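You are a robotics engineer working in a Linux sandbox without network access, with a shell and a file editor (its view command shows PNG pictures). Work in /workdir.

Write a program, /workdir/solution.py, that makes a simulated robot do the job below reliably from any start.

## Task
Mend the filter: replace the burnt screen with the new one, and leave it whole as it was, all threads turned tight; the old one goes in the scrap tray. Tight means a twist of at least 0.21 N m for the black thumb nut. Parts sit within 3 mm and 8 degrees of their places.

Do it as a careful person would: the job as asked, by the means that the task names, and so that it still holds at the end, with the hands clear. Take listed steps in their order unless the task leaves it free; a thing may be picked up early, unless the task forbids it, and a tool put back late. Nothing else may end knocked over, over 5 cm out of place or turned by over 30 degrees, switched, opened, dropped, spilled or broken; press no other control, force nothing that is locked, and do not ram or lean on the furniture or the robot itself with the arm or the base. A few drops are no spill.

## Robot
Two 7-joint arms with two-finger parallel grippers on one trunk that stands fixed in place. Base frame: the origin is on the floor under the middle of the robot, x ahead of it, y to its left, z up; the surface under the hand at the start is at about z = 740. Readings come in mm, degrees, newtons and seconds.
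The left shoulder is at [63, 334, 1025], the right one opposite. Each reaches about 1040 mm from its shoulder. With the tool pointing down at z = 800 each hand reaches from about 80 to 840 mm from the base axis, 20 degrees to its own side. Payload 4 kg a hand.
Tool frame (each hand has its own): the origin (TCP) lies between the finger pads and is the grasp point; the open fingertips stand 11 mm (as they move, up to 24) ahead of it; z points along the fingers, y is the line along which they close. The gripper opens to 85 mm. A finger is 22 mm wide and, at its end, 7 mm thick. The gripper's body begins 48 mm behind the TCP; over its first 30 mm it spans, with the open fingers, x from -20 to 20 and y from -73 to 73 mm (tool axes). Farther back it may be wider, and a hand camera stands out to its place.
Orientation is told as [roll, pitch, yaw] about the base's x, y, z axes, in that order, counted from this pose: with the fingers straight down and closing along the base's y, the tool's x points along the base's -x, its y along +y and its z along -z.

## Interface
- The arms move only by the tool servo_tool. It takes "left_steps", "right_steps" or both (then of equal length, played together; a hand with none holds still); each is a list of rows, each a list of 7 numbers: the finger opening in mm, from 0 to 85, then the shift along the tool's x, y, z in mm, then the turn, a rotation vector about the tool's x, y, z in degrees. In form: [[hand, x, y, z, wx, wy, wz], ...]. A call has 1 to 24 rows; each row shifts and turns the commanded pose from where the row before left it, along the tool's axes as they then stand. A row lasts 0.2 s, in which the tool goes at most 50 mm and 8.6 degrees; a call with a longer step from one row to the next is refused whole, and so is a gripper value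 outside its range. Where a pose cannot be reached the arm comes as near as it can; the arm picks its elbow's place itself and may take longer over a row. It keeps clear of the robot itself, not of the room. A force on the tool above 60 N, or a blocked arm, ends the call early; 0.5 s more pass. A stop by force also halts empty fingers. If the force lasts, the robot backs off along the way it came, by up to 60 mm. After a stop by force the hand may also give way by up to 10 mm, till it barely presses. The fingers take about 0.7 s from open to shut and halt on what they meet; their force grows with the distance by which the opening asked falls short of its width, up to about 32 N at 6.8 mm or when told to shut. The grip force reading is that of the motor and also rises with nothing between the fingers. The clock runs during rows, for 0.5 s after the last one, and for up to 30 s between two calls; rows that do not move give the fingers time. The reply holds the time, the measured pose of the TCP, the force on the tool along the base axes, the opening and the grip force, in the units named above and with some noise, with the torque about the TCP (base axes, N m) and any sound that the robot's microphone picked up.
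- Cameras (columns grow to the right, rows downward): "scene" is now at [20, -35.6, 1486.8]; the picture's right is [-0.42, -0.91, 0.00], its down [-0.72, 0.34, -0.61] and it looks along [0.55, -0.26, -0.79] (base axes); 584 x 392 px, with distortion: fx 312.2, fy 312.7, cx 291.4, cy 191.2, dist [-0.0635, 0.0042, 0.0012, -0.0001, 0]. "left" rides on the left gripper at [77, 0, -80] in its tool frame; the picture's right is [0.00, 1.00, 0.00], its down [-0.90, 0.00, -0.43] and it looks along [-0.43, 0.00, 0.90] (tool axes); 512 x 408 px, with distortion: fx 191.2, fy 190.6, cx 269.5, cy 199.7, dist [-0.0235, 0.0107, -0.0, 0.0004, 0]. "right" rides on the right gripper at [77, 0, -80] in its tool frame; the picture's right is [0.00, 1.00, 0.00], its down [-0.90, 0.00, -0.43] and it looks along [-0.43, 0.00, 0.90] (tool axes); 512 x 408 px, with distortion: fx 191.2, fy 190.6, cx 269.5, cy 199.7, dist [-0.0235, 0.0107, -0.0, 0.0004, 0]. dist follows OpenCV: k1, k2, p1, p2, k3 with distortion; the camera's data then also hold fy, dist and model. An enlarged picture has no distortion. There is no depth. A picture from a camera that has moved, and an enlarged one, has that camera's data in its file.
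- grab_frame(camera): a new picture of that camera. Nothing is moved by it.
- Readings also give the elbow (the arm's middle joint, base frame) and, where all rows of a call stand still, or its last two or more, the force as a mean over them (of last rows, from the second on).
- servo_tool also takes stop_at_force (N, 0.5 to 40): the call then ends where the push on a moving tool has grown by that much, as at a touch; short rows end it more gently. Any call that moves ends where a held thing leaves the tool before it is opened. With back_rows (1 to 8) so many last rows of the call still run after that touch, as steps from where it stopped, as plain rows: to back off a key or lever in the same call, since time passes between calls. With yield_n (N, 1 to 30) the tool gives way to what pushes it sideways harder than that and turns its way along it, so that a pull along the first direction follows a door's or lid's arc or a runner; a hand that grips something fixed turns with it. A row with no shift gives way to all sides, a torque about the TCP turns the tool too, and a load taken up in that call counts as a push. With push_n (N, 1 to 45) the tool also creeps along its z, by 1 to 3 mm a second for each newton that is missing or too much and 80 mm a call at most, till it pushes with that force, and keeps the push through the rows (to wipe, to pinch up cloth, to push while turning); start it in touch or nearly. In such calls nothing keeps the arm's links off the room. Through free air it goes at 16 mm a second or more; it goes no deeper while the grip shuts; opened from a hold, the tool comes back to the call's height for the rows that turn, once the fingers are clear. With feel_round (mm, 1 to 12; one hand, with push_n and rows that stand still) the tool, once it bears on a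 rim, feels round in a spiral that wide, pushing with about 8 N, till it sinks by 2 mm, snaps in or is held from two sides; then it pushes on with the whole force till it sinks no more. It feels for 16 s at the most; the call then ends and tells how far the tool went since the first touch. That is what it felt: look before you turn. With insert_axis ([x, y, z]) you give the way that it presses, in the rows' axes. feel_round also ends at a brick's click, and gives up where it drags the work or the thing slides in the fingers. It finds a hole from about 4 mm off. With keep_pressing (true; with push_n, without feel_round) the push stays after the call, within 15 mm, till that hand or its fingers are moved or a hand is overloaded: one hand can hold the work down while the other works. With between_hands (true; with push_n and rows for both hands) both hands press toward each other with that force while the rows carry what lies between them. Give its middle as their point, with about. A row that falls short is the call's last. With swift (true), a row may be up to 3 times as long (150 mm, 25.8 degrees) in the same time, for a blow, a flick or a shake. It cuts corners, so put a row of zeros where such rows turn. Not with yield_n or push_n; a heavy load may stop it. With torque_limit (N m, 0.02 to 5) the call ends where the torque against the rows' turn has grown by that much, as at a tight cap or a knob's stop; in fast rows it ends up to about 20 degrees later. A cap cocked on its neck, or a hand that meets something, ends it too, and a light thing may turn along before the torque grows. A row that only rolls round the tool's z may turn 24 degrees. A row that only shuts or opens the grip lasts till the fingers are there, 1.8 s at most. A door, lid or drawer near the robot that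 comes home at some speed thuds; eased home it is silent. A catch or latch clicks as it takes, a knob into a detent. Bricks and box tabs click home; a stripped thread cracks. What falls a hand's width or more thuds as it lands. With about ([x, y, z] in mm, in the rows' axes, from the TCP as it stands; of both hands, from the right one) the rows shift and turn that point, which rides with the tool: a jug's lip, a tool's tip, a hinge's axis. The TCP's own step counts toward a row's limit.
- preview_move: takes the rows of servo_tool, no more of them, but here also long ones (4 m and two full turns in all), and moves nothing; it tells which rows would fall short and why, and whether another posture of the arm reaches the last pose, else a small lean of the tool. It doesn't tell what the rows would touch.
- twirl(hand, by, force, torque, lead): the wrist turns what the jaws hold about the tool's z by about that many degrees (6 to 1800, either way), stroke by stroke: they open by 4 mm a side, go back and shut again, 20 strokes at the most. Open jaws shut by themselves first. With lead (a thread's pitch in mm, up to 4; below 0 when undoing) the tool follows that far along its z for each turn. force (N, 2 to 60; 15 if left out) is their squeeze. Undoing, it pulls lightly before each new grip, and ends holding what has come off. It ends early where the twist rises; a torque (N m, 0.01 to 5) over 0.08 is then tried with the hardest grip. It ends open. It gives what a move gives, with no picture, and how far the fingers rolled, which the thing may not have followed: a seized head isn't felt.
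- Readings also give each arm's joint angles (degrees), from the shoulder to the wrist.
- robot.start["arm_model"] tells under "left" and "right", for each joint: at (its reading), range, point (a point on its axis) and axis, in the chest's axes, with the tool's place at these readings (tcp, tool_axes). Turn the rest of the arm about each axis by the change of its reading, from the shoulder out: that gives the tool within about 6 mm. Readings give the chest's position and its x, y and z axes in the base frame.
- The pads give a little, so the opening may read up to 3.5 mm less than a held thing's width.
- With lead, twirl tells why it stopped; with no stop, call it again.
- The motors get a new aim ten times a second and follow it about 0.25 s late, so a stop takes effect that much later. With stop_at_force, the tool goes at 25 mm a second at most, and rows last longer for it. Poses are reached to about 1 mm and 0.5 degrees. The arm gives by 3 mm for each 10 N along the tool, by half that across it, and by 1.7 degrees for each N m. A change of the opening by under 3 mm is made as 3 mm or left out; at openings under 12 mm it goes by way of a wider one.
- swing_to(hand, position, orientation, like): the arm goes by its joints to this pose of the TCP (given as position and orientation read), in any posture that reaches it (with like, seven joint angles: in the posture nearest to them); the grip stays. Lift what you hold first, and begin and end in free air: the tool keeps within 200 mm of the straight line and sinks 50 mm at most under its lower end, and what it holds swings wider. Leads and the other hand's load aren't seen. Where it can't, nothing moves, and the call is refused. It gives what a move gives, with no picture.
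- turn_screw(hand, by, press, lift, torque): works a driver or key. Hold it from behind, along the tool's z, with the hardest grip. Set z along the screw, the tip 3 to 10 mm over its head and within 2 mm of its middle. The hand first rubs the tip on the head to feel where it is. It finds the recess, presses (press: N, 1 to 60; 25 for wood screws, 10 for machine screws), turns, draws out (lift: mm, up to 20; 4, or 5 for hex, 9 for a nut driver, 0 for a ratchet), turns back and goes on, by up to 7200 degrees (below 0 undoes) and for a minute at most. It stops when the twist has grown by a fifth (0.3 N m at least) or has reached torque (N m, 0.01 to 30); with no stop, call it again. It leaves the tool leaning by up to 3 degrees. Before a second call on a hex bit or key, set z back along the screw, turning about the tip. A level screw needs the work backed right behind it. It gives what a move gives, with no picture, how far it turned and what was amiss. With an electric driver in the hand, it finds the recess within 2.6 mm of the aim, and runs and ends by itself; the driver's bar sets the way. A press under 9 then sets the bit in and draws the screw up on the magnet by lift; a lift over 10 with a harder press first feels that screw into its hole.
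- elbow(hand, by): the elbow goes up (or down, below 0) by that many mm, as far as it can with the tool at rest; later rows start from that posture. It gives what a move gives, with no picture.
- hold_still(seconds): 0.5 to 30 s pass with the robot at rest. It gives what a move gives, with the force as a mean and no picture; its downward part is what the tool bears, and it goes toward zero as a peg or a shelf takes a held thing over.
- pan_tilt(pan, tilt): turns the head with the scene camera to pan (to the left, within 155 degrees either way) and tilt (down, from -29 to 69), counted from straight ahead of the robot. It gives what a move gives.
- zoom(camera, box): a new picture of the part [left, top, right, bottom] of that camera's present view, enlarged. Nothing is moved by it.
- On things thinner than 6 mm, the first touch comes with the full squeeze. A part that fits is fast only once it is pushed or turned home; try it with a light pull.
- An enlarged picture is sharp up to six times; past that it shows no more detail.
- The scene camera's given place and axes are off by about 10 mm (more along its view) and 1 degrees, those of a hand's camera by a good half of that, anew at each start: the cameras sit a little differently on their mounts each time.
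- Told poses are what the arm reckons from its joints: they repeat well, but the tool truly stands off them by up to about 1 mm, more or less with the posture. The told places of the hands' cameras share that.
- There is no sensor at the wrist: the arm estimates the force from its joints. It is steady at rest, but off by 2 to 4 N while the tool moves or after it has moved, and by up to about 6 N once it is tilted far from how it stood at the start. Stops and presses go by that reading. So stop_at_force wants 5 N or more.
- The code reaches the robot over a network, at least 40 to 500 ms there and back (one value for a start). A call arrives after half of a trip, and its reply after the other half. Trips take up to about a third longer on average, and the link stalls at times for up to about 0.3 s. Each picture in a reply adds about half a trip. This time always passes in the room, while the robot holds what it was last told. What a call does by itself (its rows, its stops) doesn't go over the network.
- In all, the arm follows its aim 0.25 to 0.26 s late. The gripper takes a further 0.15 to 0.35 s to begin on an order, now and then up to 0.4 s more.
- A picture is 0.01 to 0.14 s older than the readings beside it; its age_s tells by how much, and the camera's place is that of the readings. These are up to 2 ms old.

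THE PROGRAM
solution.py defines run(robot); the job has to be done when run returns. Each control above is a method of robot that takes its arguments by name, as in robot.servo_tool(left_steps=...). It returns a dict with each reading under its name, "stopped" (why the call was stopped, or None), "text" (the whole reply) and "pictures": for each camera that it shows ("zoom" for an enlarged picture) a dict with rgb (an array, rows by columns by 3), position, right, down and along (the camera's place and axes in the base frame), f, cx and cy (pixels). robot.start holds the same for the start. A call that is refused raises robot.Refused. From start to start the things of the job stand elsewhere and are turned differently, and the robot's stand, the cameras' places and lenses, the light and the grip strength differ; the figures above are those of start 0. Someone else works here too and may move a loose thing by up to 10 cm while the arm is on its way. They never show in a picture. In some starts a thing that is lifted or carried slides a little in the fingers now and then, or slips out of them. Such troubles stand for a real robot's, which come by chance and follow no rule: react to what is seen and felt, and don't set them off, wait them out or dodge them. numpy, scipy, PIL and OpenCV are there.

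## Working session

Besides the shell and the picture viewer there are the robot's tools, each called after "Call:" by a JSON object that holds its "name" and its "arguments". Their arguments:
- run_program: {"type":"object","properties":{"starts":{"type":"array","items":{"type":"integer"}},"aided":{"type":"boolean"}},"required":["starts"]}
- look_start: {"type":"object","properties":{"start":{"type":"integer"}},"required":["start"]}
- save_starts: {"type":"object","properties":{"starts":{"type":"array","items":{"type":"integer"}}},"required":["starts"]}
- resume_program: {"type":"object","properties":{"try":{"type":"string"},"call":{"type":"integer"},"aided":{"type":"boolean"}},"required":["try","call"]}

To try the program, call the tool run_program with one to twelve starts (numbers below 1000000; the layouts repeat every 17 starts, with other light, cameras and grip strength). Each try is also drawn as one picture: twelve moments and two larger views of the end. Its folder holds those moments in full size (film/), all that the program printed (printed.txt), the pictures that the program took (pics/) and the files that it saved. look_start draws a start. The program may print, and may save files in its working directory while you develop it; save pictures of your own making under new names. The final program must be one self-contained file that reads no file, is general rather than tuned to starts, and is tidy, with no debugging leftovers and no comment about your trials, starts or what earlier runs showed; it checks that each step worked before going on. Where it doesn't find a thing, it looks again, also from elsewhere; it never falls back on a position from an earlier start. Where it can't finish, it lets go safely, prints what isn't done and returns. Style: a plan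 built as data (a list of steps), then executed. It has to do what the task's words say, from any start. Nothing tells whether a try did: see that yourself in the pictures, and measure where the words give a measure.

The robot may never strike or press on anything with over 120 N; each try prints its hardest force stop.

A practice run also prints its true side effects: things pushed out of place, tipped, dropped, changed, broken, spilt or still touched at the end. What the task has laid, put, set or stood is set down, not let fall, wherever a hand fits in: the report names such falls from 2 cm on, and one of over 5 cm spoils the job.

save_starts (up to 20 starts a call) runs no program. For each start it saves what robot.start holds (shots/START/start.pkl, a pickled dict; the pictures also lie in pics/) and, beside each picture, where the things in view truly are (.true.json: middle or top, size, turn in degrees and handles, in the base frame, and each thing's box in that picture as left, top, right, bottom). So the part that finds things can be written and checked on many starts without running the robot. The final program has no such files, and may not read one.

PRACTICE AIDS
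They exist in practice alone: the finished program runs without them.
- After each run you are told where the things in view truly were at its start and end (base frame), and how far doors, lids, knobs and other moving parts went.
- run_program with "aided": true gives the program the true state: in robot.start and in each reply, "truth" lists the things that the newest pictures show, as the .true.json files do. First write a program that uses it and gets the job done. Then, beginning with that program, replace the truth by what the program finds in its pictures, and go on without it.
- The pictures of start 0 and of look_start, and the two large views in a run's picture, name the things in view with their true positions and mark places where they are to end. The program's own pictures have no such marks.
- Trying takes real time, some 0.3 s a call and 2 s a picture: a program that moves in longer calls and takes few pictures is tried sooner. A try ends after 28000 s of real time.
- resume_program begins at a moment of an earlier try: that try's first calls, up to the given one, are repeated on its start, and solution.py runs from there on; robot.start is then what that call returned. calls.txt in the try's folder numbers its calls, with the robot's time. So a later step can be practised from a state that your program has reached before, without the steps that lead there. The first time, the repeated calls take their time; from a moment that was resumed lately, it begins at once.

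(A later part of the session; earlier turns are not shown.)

```bash
cd /workdir && cat -n dev/main.py | sed -n '420,$p'
```

```text
   420	        return self.reading["stopped"] or ""
   421	
   422	    def look(self, points):
   423	        """An enlarged picture that takes in these points."""
   424	        (origin, axes), whole = self.first
   425	        position, facing = self.pose
   426	        pixels = whole.remount(self.mount).project(origin + (axes * facing.inv()).apply(points - position))
   427	        size = np.array(whole.rgb.shape[1::-1])
   428	        half = size / 2 * np.clip((np.ptp(pixels, axis=0) / size).max(), 1 / 6, 1)
   429	        middle = np.clip((pixels.min(0) + pixels.max(0)) / 2, half, size - half)
   430	        reply = self.robot.zoom(camera=self.side, box=np.r_[middle - half, middle + half].tolist())
   431	        picture = reply["pictures"]["zoom"]
   432	        self.shifts.append(position + facing.apply(CAMERA) - picture["position"])
   433	        return View(picture, self.mount, np.median(self.shifts, axis=0))
   434	
   435	
   436	def around(xy, radius, *heights):
   437	    return np.vstack([circle(radius)[0] + at(xy, z) for z in heights])
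   438	
   439	
   440	def hand_points(opening):
   441	    """Balls that stand for the gripper and its camera: x, y, z in the tool frame, and radius."""
   442	    half = opening / 2
   443	    side = np.array([[0, half + 3, FINGERTIPS, 12], [0, half + 14, -5, 14], [0, half + 22, -25, 16],
   444	                     [0, 55, -45, 22], [0, 15, -48, 30], [77, 15, -58, 25]])
   445	    return np.vstack([side, side * (1, -1, 1, 1)])
   446	
   447	
   448	# ---------------------------------------------------------------------------- the job
   449	
   450	@dataclass
   451	class Hold:
   452	    """How a part sits in the hand."""
   453	    part: Part
   454	    top: np.ndarray  # the middle of its top, in the tool frame
   455	    lean: float  # of the tool when the part is upright
   456	
   457	    def tool_place(self, foot, yaw):
   458	        """Where the TCP is when the part stands upright on foot."""
   459	        return foot + (0, 0, self.part.height) - tool_axes(yaw, self.lean).apply(self.top)
   460	
   461	
   462	class Job:
   463	    def __init__(self, robot):
   464	        self.robot = robot
   465	        self.arm = Arm(robot, "right")
   466	        self.mat = self.block = self.tray = None  # Boxes
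   467	        self.loose = {}  # the last known foot of each part that is off the filter
   468	        self.yaws = {}  # with which the parts were set down
   469	        self.hold = None
   470	
   471	    # ------------------------------------------------------------------ getting about
   472	
   473	    def travel(self, xy, yaw, back=0.0, z=0.0):
   474	        """Go over a place, or so far back from it, high enough to clear the filter."""
   475	        lean, depth = 0.0, FINGERTIPS + 4
   476	        if self.hold:
   477	            lean, depth = self.hold.lean, self.hold.tool_place(np.zeros(3), yaw)[2]
   478	        clear = ROD_TOP + 10 + depth
   479	        if self.arm.aim[0][2] < clear - 2:
   480	            self.arm.move_to_height(clear, step=25)
   481	        self.arm.move(at(xy, max(z, clear)) - tool_axes(yaw).apply([back, 0, 0]), yaw, lean, step=30)
   482	
   483	    def obstacles(self, *but):
   484	        boxes = {part: Box(foot[:2], radius=part.radius, top=foot[2] + part.height)
   485	                 for part, foot in self.loose.items()}
   486	        boxes["tray"] = self.tray
   487	        boxes["block"] = replace(self.block, size=(140, BLOCK_SIZE[1]))
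   488	        boxes["stack"] = Box(self.block.centre, radius=BELL.radius, top=THREAD_START + NUT.height)
   489	        return [box for name, box in boxes.items() if box and name not in but]
   490	
   491	    def best_yaw(self, part, feet, *but):
   492	        """For each place of a part's foot: the roomiest yaw to grip it with, and that room."""
   493	        easy = self.arm.easy_yaw(feet.mean(0))
   494	        yaws = 15.0 * (round(easy / 15) + np.arange(-8, 9))
   495	        balls = hand_points(part.opening)
   496	        points = np.array([tool_axes(yaw).apply(balls[:, :3]) for yaw in yaws])
   497	        points = points + feet[:, None, None] + (0, 0, part.grip)
   498	        gaps = [np.where(points[..., 2] < box.top + 6, box.gap(points), np.inf)
   499	                for box in self.obstacles(part, *but)]
   500	        gaps.append(np.where(points[..., 2] < CLUTTER_TOP, 15 - self.mat.gap(points), np.inf))
   501	        room = np.minimum((np.min(gaps, axis=0) - balls[:, 3]).min(-1), 25) - 0.02 * abs(wrap(yaws - self.yaws.get(part, easy)))
   502	        return yaws[room.argmax(1)], room.max(1)
   503	
   504	    def floor(self, xy):
   505	        """The height of what a part stands on at xy."""
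   506	        if self.tray and self.tray.gap(xy) < 0:
   507	            return TRAY_FLOOR
   508	        return BLOCK_Z if self.block.gap(xy) < 0 else MAT_Z
   509	
   510	    # ------------------------------------------------------------------ finding things
   511	
   512	    def overviews(self):
   513	        """Pictures of the whole mat, each from another place."""
   514	        for shift, turn in (((0, 0), 0), ((0, 80), -50), ((0, -80), 50), ((-70, 0), 0)):
   515	            xy = self.mat.centre + shift
   516	            self.travel(xy, 180 + turn, back=15, z=1040)
   517	            yield self.arm.look(around(self.mat.centre, 0.62 * max(self.mat.size), MAT_Z))
   518	
   519	    def scan(self, shape, avoid=()):
   520	        """The likeliest places of a shape on the mat, each as a Box."""
   521	        avoid = list(avoid)
   522	
   523	        def allowed(xy):
   524	            return np.all([self.mat.gap(xy) < 40] + [box.gap(xy) > 0 for box in avoid], axis=0)
   525	
   526	        grain = 1.0 if len(shape.turns) == 1 else 2.0
   527	        for view in self.overviews():
   528	            score, place, turn = search(view, shape, self.mat.centre, max(self.mat.size) / 2 + 40, grain, allowed)
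   529	            if score > 0.3:
   530	                yield Box(place[:2], turn=turn)
   531	                avoid.append(Box(place[:2], radius=12))
   532	
   533	    def find_box(self, name, shape, known):
   534	        """Stand over the block or the tray. Returns its place and turn, and the picture."""
   535	        for guess in chain([known] if known else [], self.scan(shape)):
   536	            xy = guess.centre
   537	            for _ in range(3):
   538	                self.travel(xy, self.arm.easy_yaw(xy), STAND_OFF)
   539	                view = self.arm.look(np.vstack([around(xy, 75, shape.heights[0]), around(xy, 15, ROD_TOP)]))
   540	                score, place, turn = search(view, shape, xy, 30, 1.2)
   541	                if score < 0.35:
   542	                    break
   543	                if np.linalg.norm(place[:2] - xy) < 8:
   544	                    return place[:2], turn, view
   545	                xy = place[:2]
   546	        raise Trouble(f"the {name} is not to be seen")
   547	
   548	    def find_tray(self):
   549	        xy, turn, _ = self.find_box("scrap tray", TRAY, self.tray)
   550	        self.tray = Box(xy, TRAY_SIZE, turn, top=TRAY_RIM)
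   551	
   552	    def find_filter(self):
   553	        """Stand over the filter and measure its block. Returns the picture."""
   554	        xy, turn, view = self.find_box("filter", BLOCK, self.block)
   555	        pose, _ = fit(lambda p: [(view, placed(BLOCK.outline, at(p, BLOCK_Z), about("z", p[2])))],
   556	                      [*xy, turn], [3, 3, 3], (3, 1.5, 0.8))
   557	        self.block = Box(pose[:2], BLOCK_SIZE, pose[2], top=BLOCK_Z)
   558	        return view
   559	
   560	    def find_rod(self):
   561	        """The place of the rod's bare tip."""
   562	        self.find_filter()
   563	        view = self.arm.look(around(self.block.centre, 10, ROD_TOP))
   564	        xy, _ = fit(lambda p: [(view, placed(circle(ROD_TIP), at(p, ROD_TOP), about("z", 0)))],
   565	                    self.block.centre, [0.7, 0.7], (1.0, 0.6, 0.4))
   566	        return xy
   567	
   568	    def foot_on_rod(self, part):
   569	        """The middle of a part's foot on the rod, or None if it is not there."""
   570	        steep = self.find_filter()
   571	        rod = self.block.centre
   572	        self.travel(rod, self.arm.easy_yaw(rod))
   573	        slant = self.arm.look(around(rod, part.radius + 12, part.seat, ROD_TOP + NUT.height))
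   574	        score, top, _ = search(slant, top_of(part, np.arange(part.seat - 2, ROD_TOP + 2, 2)), rod, 1.5, 0.5)
   575	        top, share = fit(lambda p: [(view, edges(part, p, view.eye)) for view in (steep, slant)],
   576	                         at(rod, top[2]), [0.7, 0.7, 3], (2, 1, 0.6))
   577	        return top - (0, 0, part.height) if score > 0.3 and share > 0.4 else None
   578	
   579	    def sight(self, part, xy):
   580	        """Look from above for a part that stands near xy. Returns its top and the picture."""
   581	        for _ in range(2):
   582	            foot = at(xy, self.floor(xy))
   583	            self.travel(xy, self.best_yaw(part, foot[None])[0][0], STAND_OFF)
   584	            view = self.arm.look(around(xy, 55, foot[2], foot[2] + part.height))
   585	            score, top, _ = search(view, top_of(part, [foot[2]]), xy, 35, 0.5)
   586	            if score < 0.45:
   587	                return None
   588	            top, share = fit(lambda p: [(view, edges(part, p, view.eye))], top, [2, 2, 6], (1.5, 1, 0.6))
   589	            if share < 0.45 or abs(top[2] - part.height - foot[2]) > 8:
   590	                return None
   591	            if np.linalg.norm(top[:2] - xy) < 10:
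   592	                return at(top, foot[2] + part.height), view
   593	            xy = top[:2]
   594	        return None
   595	
   596	    def find_part(self, part):
   597	        """Stand over a loose part. Returns its top and the picture."""
   598	        known = [Box(self.loose[part][:2])] if part in self.loose else []
   599	        for guess in chain(known, self.scan(top_of(part, [MAT_Z]), self.obstacles(part, "tray", "block"))):
   600	            seen = self.sight(part, guess.centre)
   601	            if seen:
   602	                self.loose[part] = seen[0] - (0, 0, part.height)
   603	                return seen
   604	        raise Trouble(f"the {part.name} is not to be seen standing anywhere")
   605	
   606	    def check_hold(self):
   607	        """Measure how the part sits in the hand, as it may have slid; returns whether that worked."""
   608	        part = self.hold.part
   609	        position, axes = self.arm.pose
   610	        top = position + axes.apply(self.hold.top)
   611	        view = self.arm.look(around(top, part.radius + 12, top[2], top[2] - part.height))
   612	        position = view.told_eye - axes.apply(CAMERA)
   613	
   614	        def model(p):
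   615	            tilt = axes * about("y", -p[3]) * tool_axes(0).inv()
   616	            return [(view, edges(part, position + axes.apply(p[:3]), view.eye, tilt))]
   617	
   618	        guess = np.r_[self.hold.top, self.hold.lean]
   619	        values, share = fit(model, guess, [0.3, 0.5, 2, 1], (1.5, 1, 0.6))
   620	        feet = top[2] - part.height + np.arange(-14, 7, 2)
   621	        score, seen, _ = search(view, top_of(part, feet), top, 12, 0.5)
   622	        guess[:3] = axes.inv().apply(seen - position)
   623	        slid, slid_share = fit(model, guess, [4, 1, 4, 6], (3, 2, 1, 0.6))
   624	        if slid_share > share + 0.12:
   625	            values, share = slid, slid_share
   626	        if share > 0.45:
   627	            self.hold = Hold(part, values[:3], values[3])
   628	        return share > 0.45
   629	
   630	    # ------------------------------------------------------------------ taking and putting
   631	
   632	    def descend(self, position, yaw, lean=0.0):
   633	        """Go over a place and down to it, where nothing should be in the way."""
   634	        self.arm.move(at(position, self.arm.aim[0][2]), yaw, lean)
   635	        if not self.arm.move(position, yaw, lean, stop_at_force=9):
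   636	            raise Setback("something is in the hand's way")
   637	
   638	    def grip(self, part, top):
   639	        self.arm.set_opening(0)
   640	        if abs(self.arm.width - 2 * part.radius) > 4:
   641	            raise Setback(f"what the fingers hold is not the {part.name}")
   642	        position, axes = self.arm.pose
   643	        self.hold = Hold(part, axes.inv().apply(top - position) * (1, 0, 1), 0.0)
   644	
   645	    def release(self):
   646	        self.arm.set_opening(self.hold.part.opening)
   647	        self.hold = None
   648	
   649	    def reach_on_rod(self, part, foot):
   650	        self.arm.opening = part.opening
   651	        self.descend(foot + (0, 0, part.grip), self.arm.easy_yaw(foot))
   652	
   653	    def take(self, part):
   654	        foot = None if part in self.loose else self.foot_on_rod(part)
   655	        if foot is None:
   656	            self.take_loose(part)
   657	        else:
   658	            self.take_from_filter(part, foot)
   659	
   660	    def take_from_filter(self, part, foot):
   661	        if part is NUT:
   662	            self.unscrew(foot)
   663	        else:
   664	            self.reach_on_rod(part, foot)
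   665	            self.grip(part, foot + (0, 0, part.height))
   666	        if not self.arm.move_to_height(ROD_TOP + 10 + part.grip, stop_at_force=15):
   667	            self.release()
   668	            raise Setback(f"the {part.name} sticks on the rod")
   669	
   670	    def unscrew(self, foot):
   671	        for _ in range(8):
   672	            self.reach_on_rod(NUT, foot)
   673	            if "come off" in self.arm.twirl(-1800):
   674	                self.hold = Hold(NUT, np.array([0, 0, NUT.grip - NUT.height]), 0.0)
   675	                return
   676	            self.arm.set_opening(NUT.opening)
   677	            foot = self.foot_on_rod(NUT)
   678	            if foot is None:
   679	                raise Setback("the thumb nut has left the rod")
   680	        raise Trouble("the thumb nut does not come off")
   681	
   682	    def take_loose(self, part):
   683	        top, far = self.find_part(part)
   684	        yaw = self.best_yaw(part, self.loose[part][None])[0][0]
   685	        self.arm.opening = part.opening
   686	        self.descend(top + (0, 0, FINGERTIPS + 12), yaw)
   687	        near = self.arm.look(around(top, part.radius + 12, top[2], top[2] - part.height))
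   688	        score, seen, _ = search(near, top_of(part, [top[2] - part.height]), top, 10, 0.4)
   689	        if score < 0.4 or np.linalg.norm(seen - top) > 3:
   690	            raise Setback(f"the {part.name} is not where it was")
   691	        top, _ = fit(lambda p: [(view, edges(part, p, view.eye)) for view in (far, near)],
   692	                     top, [2, 2, 1], (1.5, 1, 0.6))
   693	        place = at(top, self.loose[part][2] + part.grip)
   694	        self.descend(place, yaw)
   695	        self.grip(part, top)
   696	
   697	    def set_down(self, foot, yaw):
   698	        """Stand the held part on foot, let go, and look that it stands there."""
   699	        part = self.hold.part
   700	        place = self.hold.tool_place(foot, yaw)
   701	        self.descend(place + (0, 0, 8), yaw, self.hold.lean)
   702	        if self.arm.move(place - (0, 0, 8), step=1.5, stop_at_force=6):
   703	            raise Setback(f"the {part.name} meets no ground")
   704	        self.release()
   705	        self.loose[part], self.yaws[part] = foot, yaw
   706	        self.arm.move_to_height(foot[2] + part.height + FINGERTIPS + 12, step=20)
   707	
   708	    def put_on_mat(self):
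   709	        part = self.hold.part
   710	        places = grid(self.mat.centre, 18, 10.0).reshape(-1, 2)
   711	        places = places[(self.mat.gap(places) < -part.radius - 20)
   712	                        & (np.linalg.norm(places - self.arm.shoulder[:2], axis=1) < REACH - 60)]
   713	        feet = np.c_[places, np.full(len(places), MAT_Z)]
   714	        yaws, room = self.best_yaw(part, feet)
   715	        gaps = np.min([box.gap(places) for box in self.obstacles(part)], axis=0) - part.radius
   716	        merit = room + np.minimum(gaps, 55) - 0.03 * np.linalg.norm(places - self.block.centre, axis=1)
   717	        for _ in range(5):
   718	            best = merit.argmax()
   719	            self.travel(places[best], yaws[best], STAND_OFF)
   720	            view = self.arm.look(around(places[best], 60, MAT_Z))
   721	            patch = grid(places[best], 20, 2.0)
   722	            near = (np.linalg.norm(patch - places[best], axis=2) < part.radius + 16)
   723	            if coloured(view.plan(patch, MAT_Z), "green")[near].mean() > 0.93:
   724	                self.check_hold()
   725	                return self.set_down(feet[best], yaws[best])
   726	            merit[np.linalg.norm(places - places[best], axis=1) < 40] = -np.inf
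   727	        raise Trouble("there is no free place on the mat")
   728	
   729	    def put_in_tray(self):
   730	        self.find_tray()
   731	        self.check_hold()
   732	        foot = at(self.tray.centre, TRAY_FLOOR)
   733	        self.set_down(foot, self.best_yaw(self.hold.part, foot[None], "tray")[0][0])
   734	
   735	    def put_on_filter(self):
   736	        part = self.hold.part
   737	        rest = THREAD_START if part is NUT else part.seat
   738	        for _ in range(2):
   739	            rod = self.find_rod()
   740	            if not self.check_hold():
   741	                break
   742	            yaw = self.arm.easy_yaw(rod)
   743	            for foot in (ROD_TOP + 9, ROD_TOP + 4):
   744	                self.arm.move(self.hold.tool_place(at(rod, foot), yaw), yaw, self.hold.lean)
   745	            if self.slide_down(self.hold.tool_place(at(rod, rest), yaw)[2]):
   746	                self.loose.pop(part, None)
   747	                if part is NUT:
   748	                    self.arm.twirl(1800, torque=TWIST)
   749	                return self.release()
   750	        self.put_on_mat()
   751	        raise Setback(f"the {part.name} needs a new grip")
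   752	
   753	    def slide_down(self, z):
   754	        """Lower the held part over the rod; returns whether it came to rest at the TCP height z."""
   755	        self.arm.move_to_height(z - 6, step=2.5, stop_at_force=10)
   756	        for _ in range(2):
   757	            if self.arm.pose[0][2] > z + 2.5:
   758	                down = self.arm.aim[1].inv().apply([0, 0, -1]).tolist()
   759	                self.arm.play([np.zeros(6)] * 3, push_n=10, feel_round=3, insert_axis=down)
   760	            if self.arm.pose[0][2] > z + 2.5:
   761	                self.arm.move_to_height(z - 6, step=2.5, stop_at_force=10)
   762	        return self.arm.pose[0][2] < z + 2.5
   763	
   764	    # ------------------------------------------------------------------ the steps
   765	
   766	    def rest_left_arm(self):
   767	        Arm(self.robot, "left").move(np.array(LEFT_REST))
   768	
   769	    def find_mat(self):
   770	        for head in (None, (-12, 52), (-40, 52), (15, 52), (-12, 35)):
   771	            if head:
   772	                self.robot.pan_tilt(pan=head[0], tilt=head[1])
   773	            view = View(self.robot.grab_frame(camera="scene")["pictures"]["scene"])
   774	            self.mat = mat_in(view, np.array([600.0, -100.0]), 500)
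   775	            if self.mat and min(self.mat.size) > 280:
   776	                return
   777	        raise Trouble("the mat is not to be seen")
   778	
   779	    def calibrate(self):
   780	        """Find the hand camera's mount error from pictures of the filter taken all round it."""
   781	        for self.block in self.scan(BLOCK):
   782	            for _ in range(2):
   783	                if self.calibrate_at(self.block):
   784	                    return
   785	        raise Trouble("the filter is not to be seen")
   786	
   787	    def calibrate_at(self, block):
   788	        nut_top = NUT.seat + NUT.height
   789	        shape = top_of(NUT, NUT.seat + np.arange(-20, 21, 4))
   790	        views, pixels = [], []
   791	        self.arm.mount = np.zeros(6)
   792	        for turn, z, back, aside in ((-90, 950, 20, 0), (-90, 905, 0, 20), (0, 905, 45, -25),
   793	                                     (0, 930, 0, 25), (90, 905, 0, 0), (90, 940, 45, -25)):
   794	            yaw = self.arm.easy_yaw(block.centre) + turn
   795	            self.travel(at(block.centre, 0) + tool_axes(yaw).apply([0, aside, 0]), yaw, back, z)
   796	            view = self.arm.look(np.vstack([around(block.centre, 75, BLOCK_Z), around(block.centre, 35, nut_top)]))
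   797	            score, top, _ = search(view, shape, block.centre, 35, 0.6)
   798	            if score < 0.35:
   799	                return False
   800	            views.append(view)
   801	            pixels.append(view.project(top))
   802	        spread = np.array([4, 4, 8, 0.5, 0.5, 0.5])
   803	
   804	        def misses(p):
   805	            seen = [view.remount(p).project(at(p[6:], nut_top)) for view in views]
   806	            return np.r_[(np.array(seen) - pixels).ravel() / 2, p[:6] / spread]
   807	
   808	        rough = least_squares(misses, np.r_[np.zeros(6), block.centre], loss="soft_l1").x
   809	        _, _, turn = search(views[0].remount(rough), BLOCK, rough[6:], 6, 1.2)
   810	
   811	        def model(p):
   812	            outline = placed(BLOCK.outline, at(p[6:], BLOCK_Z), about("z", p[8]))
   813	            return [(view.remount(p), np.hstack([outline, edges(NUT, at(p[6:], nut_top), view.eye)]))
   814	                    for view in views]
   815	
   816	        values, share = fit(model, np.r_[rough, turn], np.r_[spread, 3, 3, 3], (4, 3, 1.5, 1, 0.7))
   817	        self.arm.mount = values[:6]
   818	        self.block = Box(values[6:8], BLOCK_SIZE, values[8], top=BLOCK_Z)
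   819	        return share > 0.55
   820	
   821	    def take_stock(self):
   822	        self.mat = mat_in(next(self.overviews()), self.mat.centre, 260) or self.mat
   823	        self.find_tray()
   824	        self.find_part(NEW)
   825	
   826	    def transfer(self, part, goal):
   827	        """Bring a part from wherever it is to the mat, the tray or the filter."""
   828	        put = {"mat": self.put_on_mat, "tray": self.put_in_tray, "filter": self.put_on_filter}[goal]
   829	        for _ in range(8):
   830	            try:
   831	                if not self.hold:
   832	                    self.take(part)
   833	                put()
   834	                if self.arrived(part, goal):
   835	                    return
   836	            except Setback:
   837	                self.recover(part)
   838	        raise Trouble(f"the {part.name} could not be brought to the {goal}")
   839	
   840	    def arrived(self, part, goal):
   841	        if goal == "filter":
   842	            foot = self.foot_on_rod(part)
   843	            return foot is not None and foot[2] < (THREAD_START if part is NUT else part.seat + 2)
   844	        self.find_part(part)
   845	        return True
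   846	
   847	    def recover(self, part):
   848	        """Unless the part is still held, open the hand and note where the part is likely to be."""
   849	        if self.hold:
   850	            if self.arm.grips_something():
   851	                return
   852	            xy = self.arm.pose[0][:2]
   853	            self.loose.pop(part, None)
   854	            if np.linalg.norm(xy - self.block.centre) > 20:
   855	                self.loose[part] = at(xy, self.floor(xy))
   856	        self.hold = None
   857	        self.arm.set_opening(part.opening)
   858	
   859	    def tighten(self):
   860	        """Turn the nut down, until it is seen on its seat and then holds against the twist."""
   861	        for _ in range(10):
   862	            foot = self.foot_on_rod(NUT)
   863	            if foot is None:
   864	                raise Trouble("the thumb nut is not on the rod")
   865	            self.reach_on_rod(NUT, foot)
   866	            firm = "rose to the torque" in self.arm.twirl(1800, torque=TWIST)
   867	            self.arm.set_opening(NUT.opening)
   868	            if firm and foot[2] < NUT.seat + 2:
   869	                return
   870	        raise Trouble("the thumb nut does not come tight on its seat")
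   871	
   872	    def withdraw(self):
   873	        self.travel(self.arm.aim[0], self.arm.yaw, z=1000)
   874	
   875	    def let_go(self):
   876	        """Stand anything that is held on the mat, and take the open hand up."""
   877	        try:
   878	            if self.hold:
   879	                self.put_on_mat()
   880	        except (Trouble, self.robot.Refused) as trouble:
   881	            print(f"The {self.hold.part.name} could not be stood on the mat: {trouble}.")
   882	        try:
   883	            self.arm.set_opening(BELL.opening)
   884	            self.hold = None
   885	            self.withdraw()
   886	        except (Trouble, self.robot.Refused) as trouble:
   887	            print(f"The hand could not be taken clear: {trouble}.")
   888	
   889	
   890	def run(robot):
   891	    job = Job(robot)
   892	    for index, (_, method, *arguments) in enumerate(PLAN):
   893	        try:
   894	            getattr(job, method)(*arguments)
   895	        except (Trouble, robot.Refused) as trouble:
   896	            job.let_go()
   897	            print(f"Stopped: {trouble}. Not done: {'; '.join(step[0] for step in PLAN[index:])}.")
   898	            return
   899	    print("The new screen is in, the thumb nut is tight, and the burnt screen is in the scrap tray.")
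```

```bash
cd /workdir && cat dev/harness.py; cat tmp/ed.py; cat tmp/rv.py; cat tmp/summ.py; ls runs
```

```text
# ======================================================================= development harness
import functools, time as _time, traceback, pickle
np.set_printoptions(precision=2, suppress=True, linewidth=250)
_LOG = []; _D = [0]; _S = {'t': 0, 'n': 0, 'truth': {}, 'last': None, 'pics': []}
_NAMES = {'black thumb nut': 'nut', 'filter bell': 'bell', 'screen retainer': 'ring', 'burnt screen': 'old', 'new screen': 'new', 'glue filter base': 'base', 'scrap tray': 'tray'}
def _log(*a):
    with open('log.txt', 'a') as f: f.write(f"{_S['t']:6.1f} #{_S['n']:<3d} " + ' ' * _D[0] + ' '.join(str(x) for x in a) + '\n')
def _fmt(x):
    if isinstance(x, Part): return x.name
    if isinstance(x, View): return 'view'
    if isinstance(x, Shape): return 'shape:' + x.colour
    if isinstance(x, Box): return f'Box{x.centre}/{x.turn:.0f}'
    if isinstance(x, (float, np.floating)): return f'{x:.2f}'
    if isinstance(x, (tuple, list)): return '(' + ', '.join(_fmt(k) for k in x) + ')'
    if callable(x): return 'fn'
    return str(x)
def _trace(fn, name, enter=True):
    @functools.wraps(fn)
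    def w(*a, **k):
        args = ', '.join(_fmt(x) for x in a if not isinstance(x, (Job, Arm)))[:110]
        if enter: _log('>', name, args)
        _D[0] += 1
        try: r = fn(*a, **k)
        except Exception as e:
            _D[0] -= 1; _log('!', name, type(e).__name__, e); raise
        _D[0] -= 1
        if name == 'check_hold': _log('< hold', r, a[0].hold.top, round(a[0].hold.lean, 2))
        elif name == 'grip': _log('< hold', a[0].hold.top)
        elif name == 'find_rod': _log('< tip', r, 'vs block', r - a[0].block.centre)
        elif not enter or (r is not None and not isinstance(r, View)): _log('<', name, '' if enter else args, '->', _fmt(r))
        return r
    return w
for _n, _f in list(vars(Job).items()):
    if callable(_f) and _n not in ('__init__', 'travel', 'obstacles', 'best_yaw', 'floor', 'overviews', 'scan', 'descend', 'find_box', 'take'):
        setattr(Job, _n, _trace(_f, _n))
search = _trace(search, 'search', False); fit = _trace(fit, 'fit', False)
_look = Arm.look
def _look2(self, pts):
    v = _look(self, pts); _S['pics'].append((_S['n'], self.mount.copy(), np.median(self.shifts, axis=0))); pickle.dump(_S['pics'], open('looks.pkl', 'wb')); return v
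Arm.look = _look2
class _Proxy:
    def __init__(s, r): s._r = r; _S['last'] = r.start
    def __getattr__(s, n):
        f = getattr(s._r, n)
        if n in ('start', 'Refused'): return f
        def call(**k):
            _S['n'] += 1
            r = f(**k); _S['t'] = r.get('time', _S['t'])
            if 'right_position' in r:
                _S['last'] = r
                o = {a: b for a, b in k.items() if 'steps' not in a and a != 'hand'}
                if o or r['stopped'] or r.get('heard') or n != 'servo_tool' or VERBOSE:
                    _log('.', n, o, r['right_position'], r['right_orientation'], 'F', r['right_force'], 'w', r['right_width'], 'j7', r['right_joint angles'][6], (r['stopped'] or '')[-110:] if n != 'servo_tool' or 'as was asked' not in (r['stopped'] or '') else 'TOUCH', r.get('heard') or '', r['text'].split('head pan')[1].split('\n')[1:] if n == 'twirl' or 'feel_round' in k else '')
            elif r.get('truth'):
                l = _S['last']; ax = about('xyz', l['right_orientation']) * tool_axes(0); out = []
                for t in r['truth']:
                    if t['name'] in _NAMES and 'centre' in t:
                        rel = ax.inv().apply(np.array(t['centre']) - l['right_position']); old = _S['truth'].get(t['name'])
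                        held = l['right_width'] < 47 and l['right_grasp_force'] > 10 and np.linalg.norm(rel) < 40
                        if held or old is None or np.linalg.norm(np.array(old['centre']) - t['centre']) > 1.8 or abs(old['tilt'] - t['tilt']) > 2:
                            out.append(f"{_NAMES[t['name']]} {t['centre']} yaw {t['yaw']} tilt {t['tilt']} foot {t['foot_top_z'][0]}" + (f' HELD {rel}' if held else '')); _S['truth'][t['name']] = t
                if out: _log('T', ' | '.join(out))
            return r
        return call
VERBOSE = False
_run = run
def run(robot):
    t0 = _time.time()
    try: _run(_Proxy(robot))
    except Exception:
        _log(traceback.format_exc()); print(traceback.format_exc()[-700:])
    _log('real', _time.time() - t0)
s=open('/workdir/dev/main.py').read()
def rep(a,b):
    global s
    assert s.count(a)==1,(s.count(a),a)
    s=s.replace(a,b)
def between(a,b,new):
    global s
    assert s.count(a)==1,(s.count(a),a)
    i=s.index(a); j=s.index(b,i); s=s[:i]+new+s[j:]
def save(): open('/workdir/dev/main.py','w').write(s)
import sys,glob,json,pickle,cv2,numpy as np
sys.path.insert(0,'/workdir/dev'); from main import *
np.set_printoptions(precision=2,suppress=True,linewidth=200)
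def files(run):
    fs=sorted(glob.glob(f'/workdir/runs/{run}/pics/*_zoom.png'),key=lambda f:int(f.split('/')[-1].split('_')[0])); L=pickle.load(open(f'/workdir/runs/{run}/looks.pkl','rb'))
    return {l[0]:(f,l) for f,l in zip(fs[-len(L):],L)}
def view(run,n):
    f,(n,m,s)=files(run)[n]; p=json.load(open(f[:-4]+'.json')); p['rgb']=cv2.imread(f)[...,::-1]; return View(p,m,s)
def draw(v,*outs,sc=1):
    im=cv2.resize(np.clip(v.rgb,0,255).astype(np.uint8),None,fx=sc,fy=sc,interpolation=cv2.INTER_CUBIC)
    for o,c in zip(outs,[(0,255,255),(255,0,255),(255,255,0)]):
        for p in v.project(o[0]): cv2.circle(im,tuple(int(round(((x+.5)*sc-.5)*8)) for x in p),9,c,-1,cv2.LINE_AA,3)
    return im
def mont(ims,n,out='/workdir/tmp/m.png',sc=1):
    H=max(i.shape[0] for i in ims); W=max(i.shape[1] for i in ims)
    P=[cv2.copyMakeBorder(i,0,H-i.shape[0],0,W-i.shape[1],0) for i in ims]
    while len(P)%n: P.append(P[0]*0)
    cv2.imwrite(out,cv2.resize(np.vstack([np.hstack(P[k:k+n]) for k in range(0,len(P),n)]),None,fx=sc,fy=sc,interpolation=cv2.INTER_AREA)[...,::-1])
if __name__=='__main__':
    ims=[]
    for a in sys.argv[2:]:
        if 'start' in a: run=a; continue
        im=draw(view(run,int(a))); cv2.putText(im,f'{run} {a}',(4,16),0,.55,(255,255,0),1); ims.append(im)
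    mont(ims,4,sc=float(sys.argv[1]))
import sys,re,glob,numpy as np
for d in sorted(glob.glob(f'runs/{sys.argv[1]}_start*'),key=lambda x:int(x.split('start')[1])):
    L=open(d+'/log.txt').read().split('\n'); print('==',d,L[-2][:7],L[-2][-25:-10])
    stack={}; sc={}; holds=[]; tips=[]; ev=[]; cur=''; held=None; feet=[]; tw=[]
    for l in L:
        m=re.match(r'\s*([\d.]+) #(\d+)\s* ',l)
        if not m: 
            if l: ev.append(l[:150])
            continue
        body=l[m.end():]; depth=len(l)-len(body); body=body.strip(); pos=f'{m[1]}#{m[2]}'
        depth=len(l)-len(l[12:].lstrip())
        if body.startswith('>'):
            stack[depth]=body.split()[1]
            if 'transfer' in body: cur=body[11:].replace('screen retainer','ring').replace('thumb ','').replace(' screen','').replace(', ','>')
        ctx=stack.get(depth-1,'')
        if body.startswith('!') and ctx in('','transfer','arrived') or 'recover' in body or 'feel_round' in body or 'let_go' in body or '-> None' in body or '-> False' in body: ev.append(pos+' '+cur+' '+body[:230])
        if body.startswith('< search'): sc.setdefault(ctx+':s',[]).append(float(re.search(r'-> \(([\d.]+)',body)[1]))
        if body.startswith('< fit'): sc.setdefault(ctx+':f',[]).append(float(re.search(r'([\d.]+)\)$',body)[1]))
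        if body.startswith('< hold'):
            v=np.array(re.findall(r'-?\d+\.\d*',body),float)
            if len(v)==3: held=v
            else:
                dv=v[:3]-(held if held is not None and 'nut>mat' not in cur else [0,0,8.5]); holds.append(f'{cur} {dv[0]:.1f},{dv[1]:.1f},{dv[2]:.1f}/{v[3]:.1f}')
        if body.startswith('< tip'): tips.append(np.array(re.findall(r'-?\d+\.\d*',body),float)[:2])
        if body.startswith('< foot_on_rod') and 'None' not in body: feet.append(body.strip(' ]').split()[-1][:5])
        if body.startswith('. twirl'): tw.append(re.search(r'rolled: (-?\d+)',body)[1]+('T' if 'rose' in body else 'O' if 'come off' in body else '?'+body[-80:] if 'stopped' in body else ''))
        if body.startswith('T') and re.search(r'tilt ([5-9]|\d\d)',body): ev.append(pos+' '+cur+' '+body[:200])
    print('  min',' '.join(f'{k[:9]}{k[-2:]} {min(v):.2f}' for k,v in sc.items()))
    print('  hold',' | '.join(holds))
    if tips: print('  tip ptp',np.ptp(tips,axis=0).round(1),'feet',' '.join(feet),'twirl',' '.join(tw))
    for e in ev[:int(sys.argv[2]) if len(sys.argv)>2 else 12]: print('  *',e)
002_start6
003_start6
004_start6
005_start1
005_start6
006_start0
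006_start12
006_start2
006_start3
006_start7
006_start9
007_start3
008_start3
009_start0
009_start12
009_start5
009_start9
010_start1
010_start10
010_start11
010_start13
010_start14
010_start15
010_start16
010_start2
010_start4
010_start6
010_start7
010_start8
```

```bash
cd /workdir && python tmp/rv.py 0.8 010_start7 101 103 105 && grep -n "#9[0-9]\|#10[0-9]\|#11[0-9]" runs/010_start7/log.txt | cut -c1-220 | head -70
```

```text
134: 332.5 #90    . servo_tool {'stop_at_force': 15} [677.5, -271.9, 902.8] [0.1, 0.0, -174.1] F [-2.3, 2.9, 1.8] w 32.8 j7 1.2   
135: 332.5 #90   > put_on_mat 
136: 334.6 #92    > check_hold 
137: 334.6 #93     T ring [581.0, -122.0, 882.0] yaw -100.0 tilt 0 foot 876.0 HELD [-1.12  0.14 21.1 ]
138: 334.6 #93     < fit fn, [-0.39  0.   14.84  0.  ], (0.30, 0.50, 2, 1), (1.50, 1, 0.60) -> ([-0.39 -0.03 15.45 -0.29], 1.00)
139: 334.6 #93     < search view, shape:brass, [ 581.69 -122.26  888.26], 12, 0.50 -> (0.98, [ 578.69 -119.76  884.26], 0.00)
140: 334.6 #93     < fit fn, [-3.62 -0.05 18.74  0.  ], (4, 1, 4, 6), (3, 2, 1, 0.60) -> ([-0.7  -0.01 15.83 -0.08], 1.00)
141: 334.6 #93    < hold True [-0.39 -0.03 15.45] -0.29
142: 334.6 #93    > set_down [ 620.5 -145.   741. ], 150.00
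143: 342.1 #95     . servo_tool {'stop_at_force': 9} [621.0, -145.3, 775.4] [-0.1, -0.3, 150.1] F [-0.7, 0.5, 1.0] w 32.8 j7 -42.0   
144: 344.5 #96     . servo_tool {'stop_at_force': 6} [621.3, -145.3, 767.5] [-0.1, -0.3, 150.1] F [-0.1, 2.5, 2.5] w 32.8 j7 -41.9 TOUCH  
145: 344.5 #96     > release 
146: 346.9 #98   > arrived screen retainer, mat
147: 346.9 #98    > find_part screen retainer
148: 346.9 #98     > sight screen retainer, [ 620.5 -145. ]
149: 349.9 #101     T ring [620.0, -145.0, 746.0] yaw -100.0 tilt 0 foot 741.0
150: 349.9 #101     < search view, shape:brass, [ 620.5 -145. ], 35, 0.50 -> (0.16, [ 621.5 -147.5  752. ], 0.00)
151: 352.1 #103    < search view, shape:brass, [ 640.5 -205. ], 218.50, 1.00, fn -> (0.99, [ 621.5 -144.   752. ], 0.00)
152: 352.1 #103    > sight screen retainer, [ 621.5 -144. ]
153: 354.4 #105     < search view, shape:brass, [ 621.5 -144. ], 35, 0.50 -> (0.16, [ 622.  -147.5  752. ], 0.00)
154: 356.3 #107    < search view, shape:brass, [ 640.5 -205. ], 218.50, 1.00, fn -> (0.41, [ 540.5 -422.   752. ], 0.00)
155: 356.3 #107    > sight screen retainer, [ 540.5 -422. ]
156: 359.6 #109     < search view, shape:brass, [ 540.5 -422. ], 35, 0.50 -> (0.15, [ 543.5 -429.   752. ], 0.00)
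157: 364.2 #111    < search view, shape:brass, [ 640.5 -205. ], 218.50, 1.00, fn -> (0.48, [ 486.5 -423.   752. ], 0.00)
158: 364.2 #111    > sight screen retainer, [ 486.5 -423. ]
159: 368.9 #113     < search view, shape:brass, [ 486.5 -423. ], 35, 0.50 -> (0.15, [ 488. -429.  752.], 0.00)
160: 372.3 #115    < search view, shape:brass, [ 640.5 -205. ], 218.50, 1.00, fn -> (0.15, [ 484.5 -329.   752. ], 0.00)
161: 372.3 #115   ! find_part Trouble the screen retainer is not to be seen standing anywhere
162: 372.3 #115  ! arrived Trouble the screen retainer is not to be seen standing anywhere
163: 372.3 #115 ! transfer Trouble the screen retainer is not to be seen standing anywhere
164: 372.3 #115 > let_go 
165: 373.8 #116  > withdraw 
166: 375.0 #117 real 708.3144659996033
```

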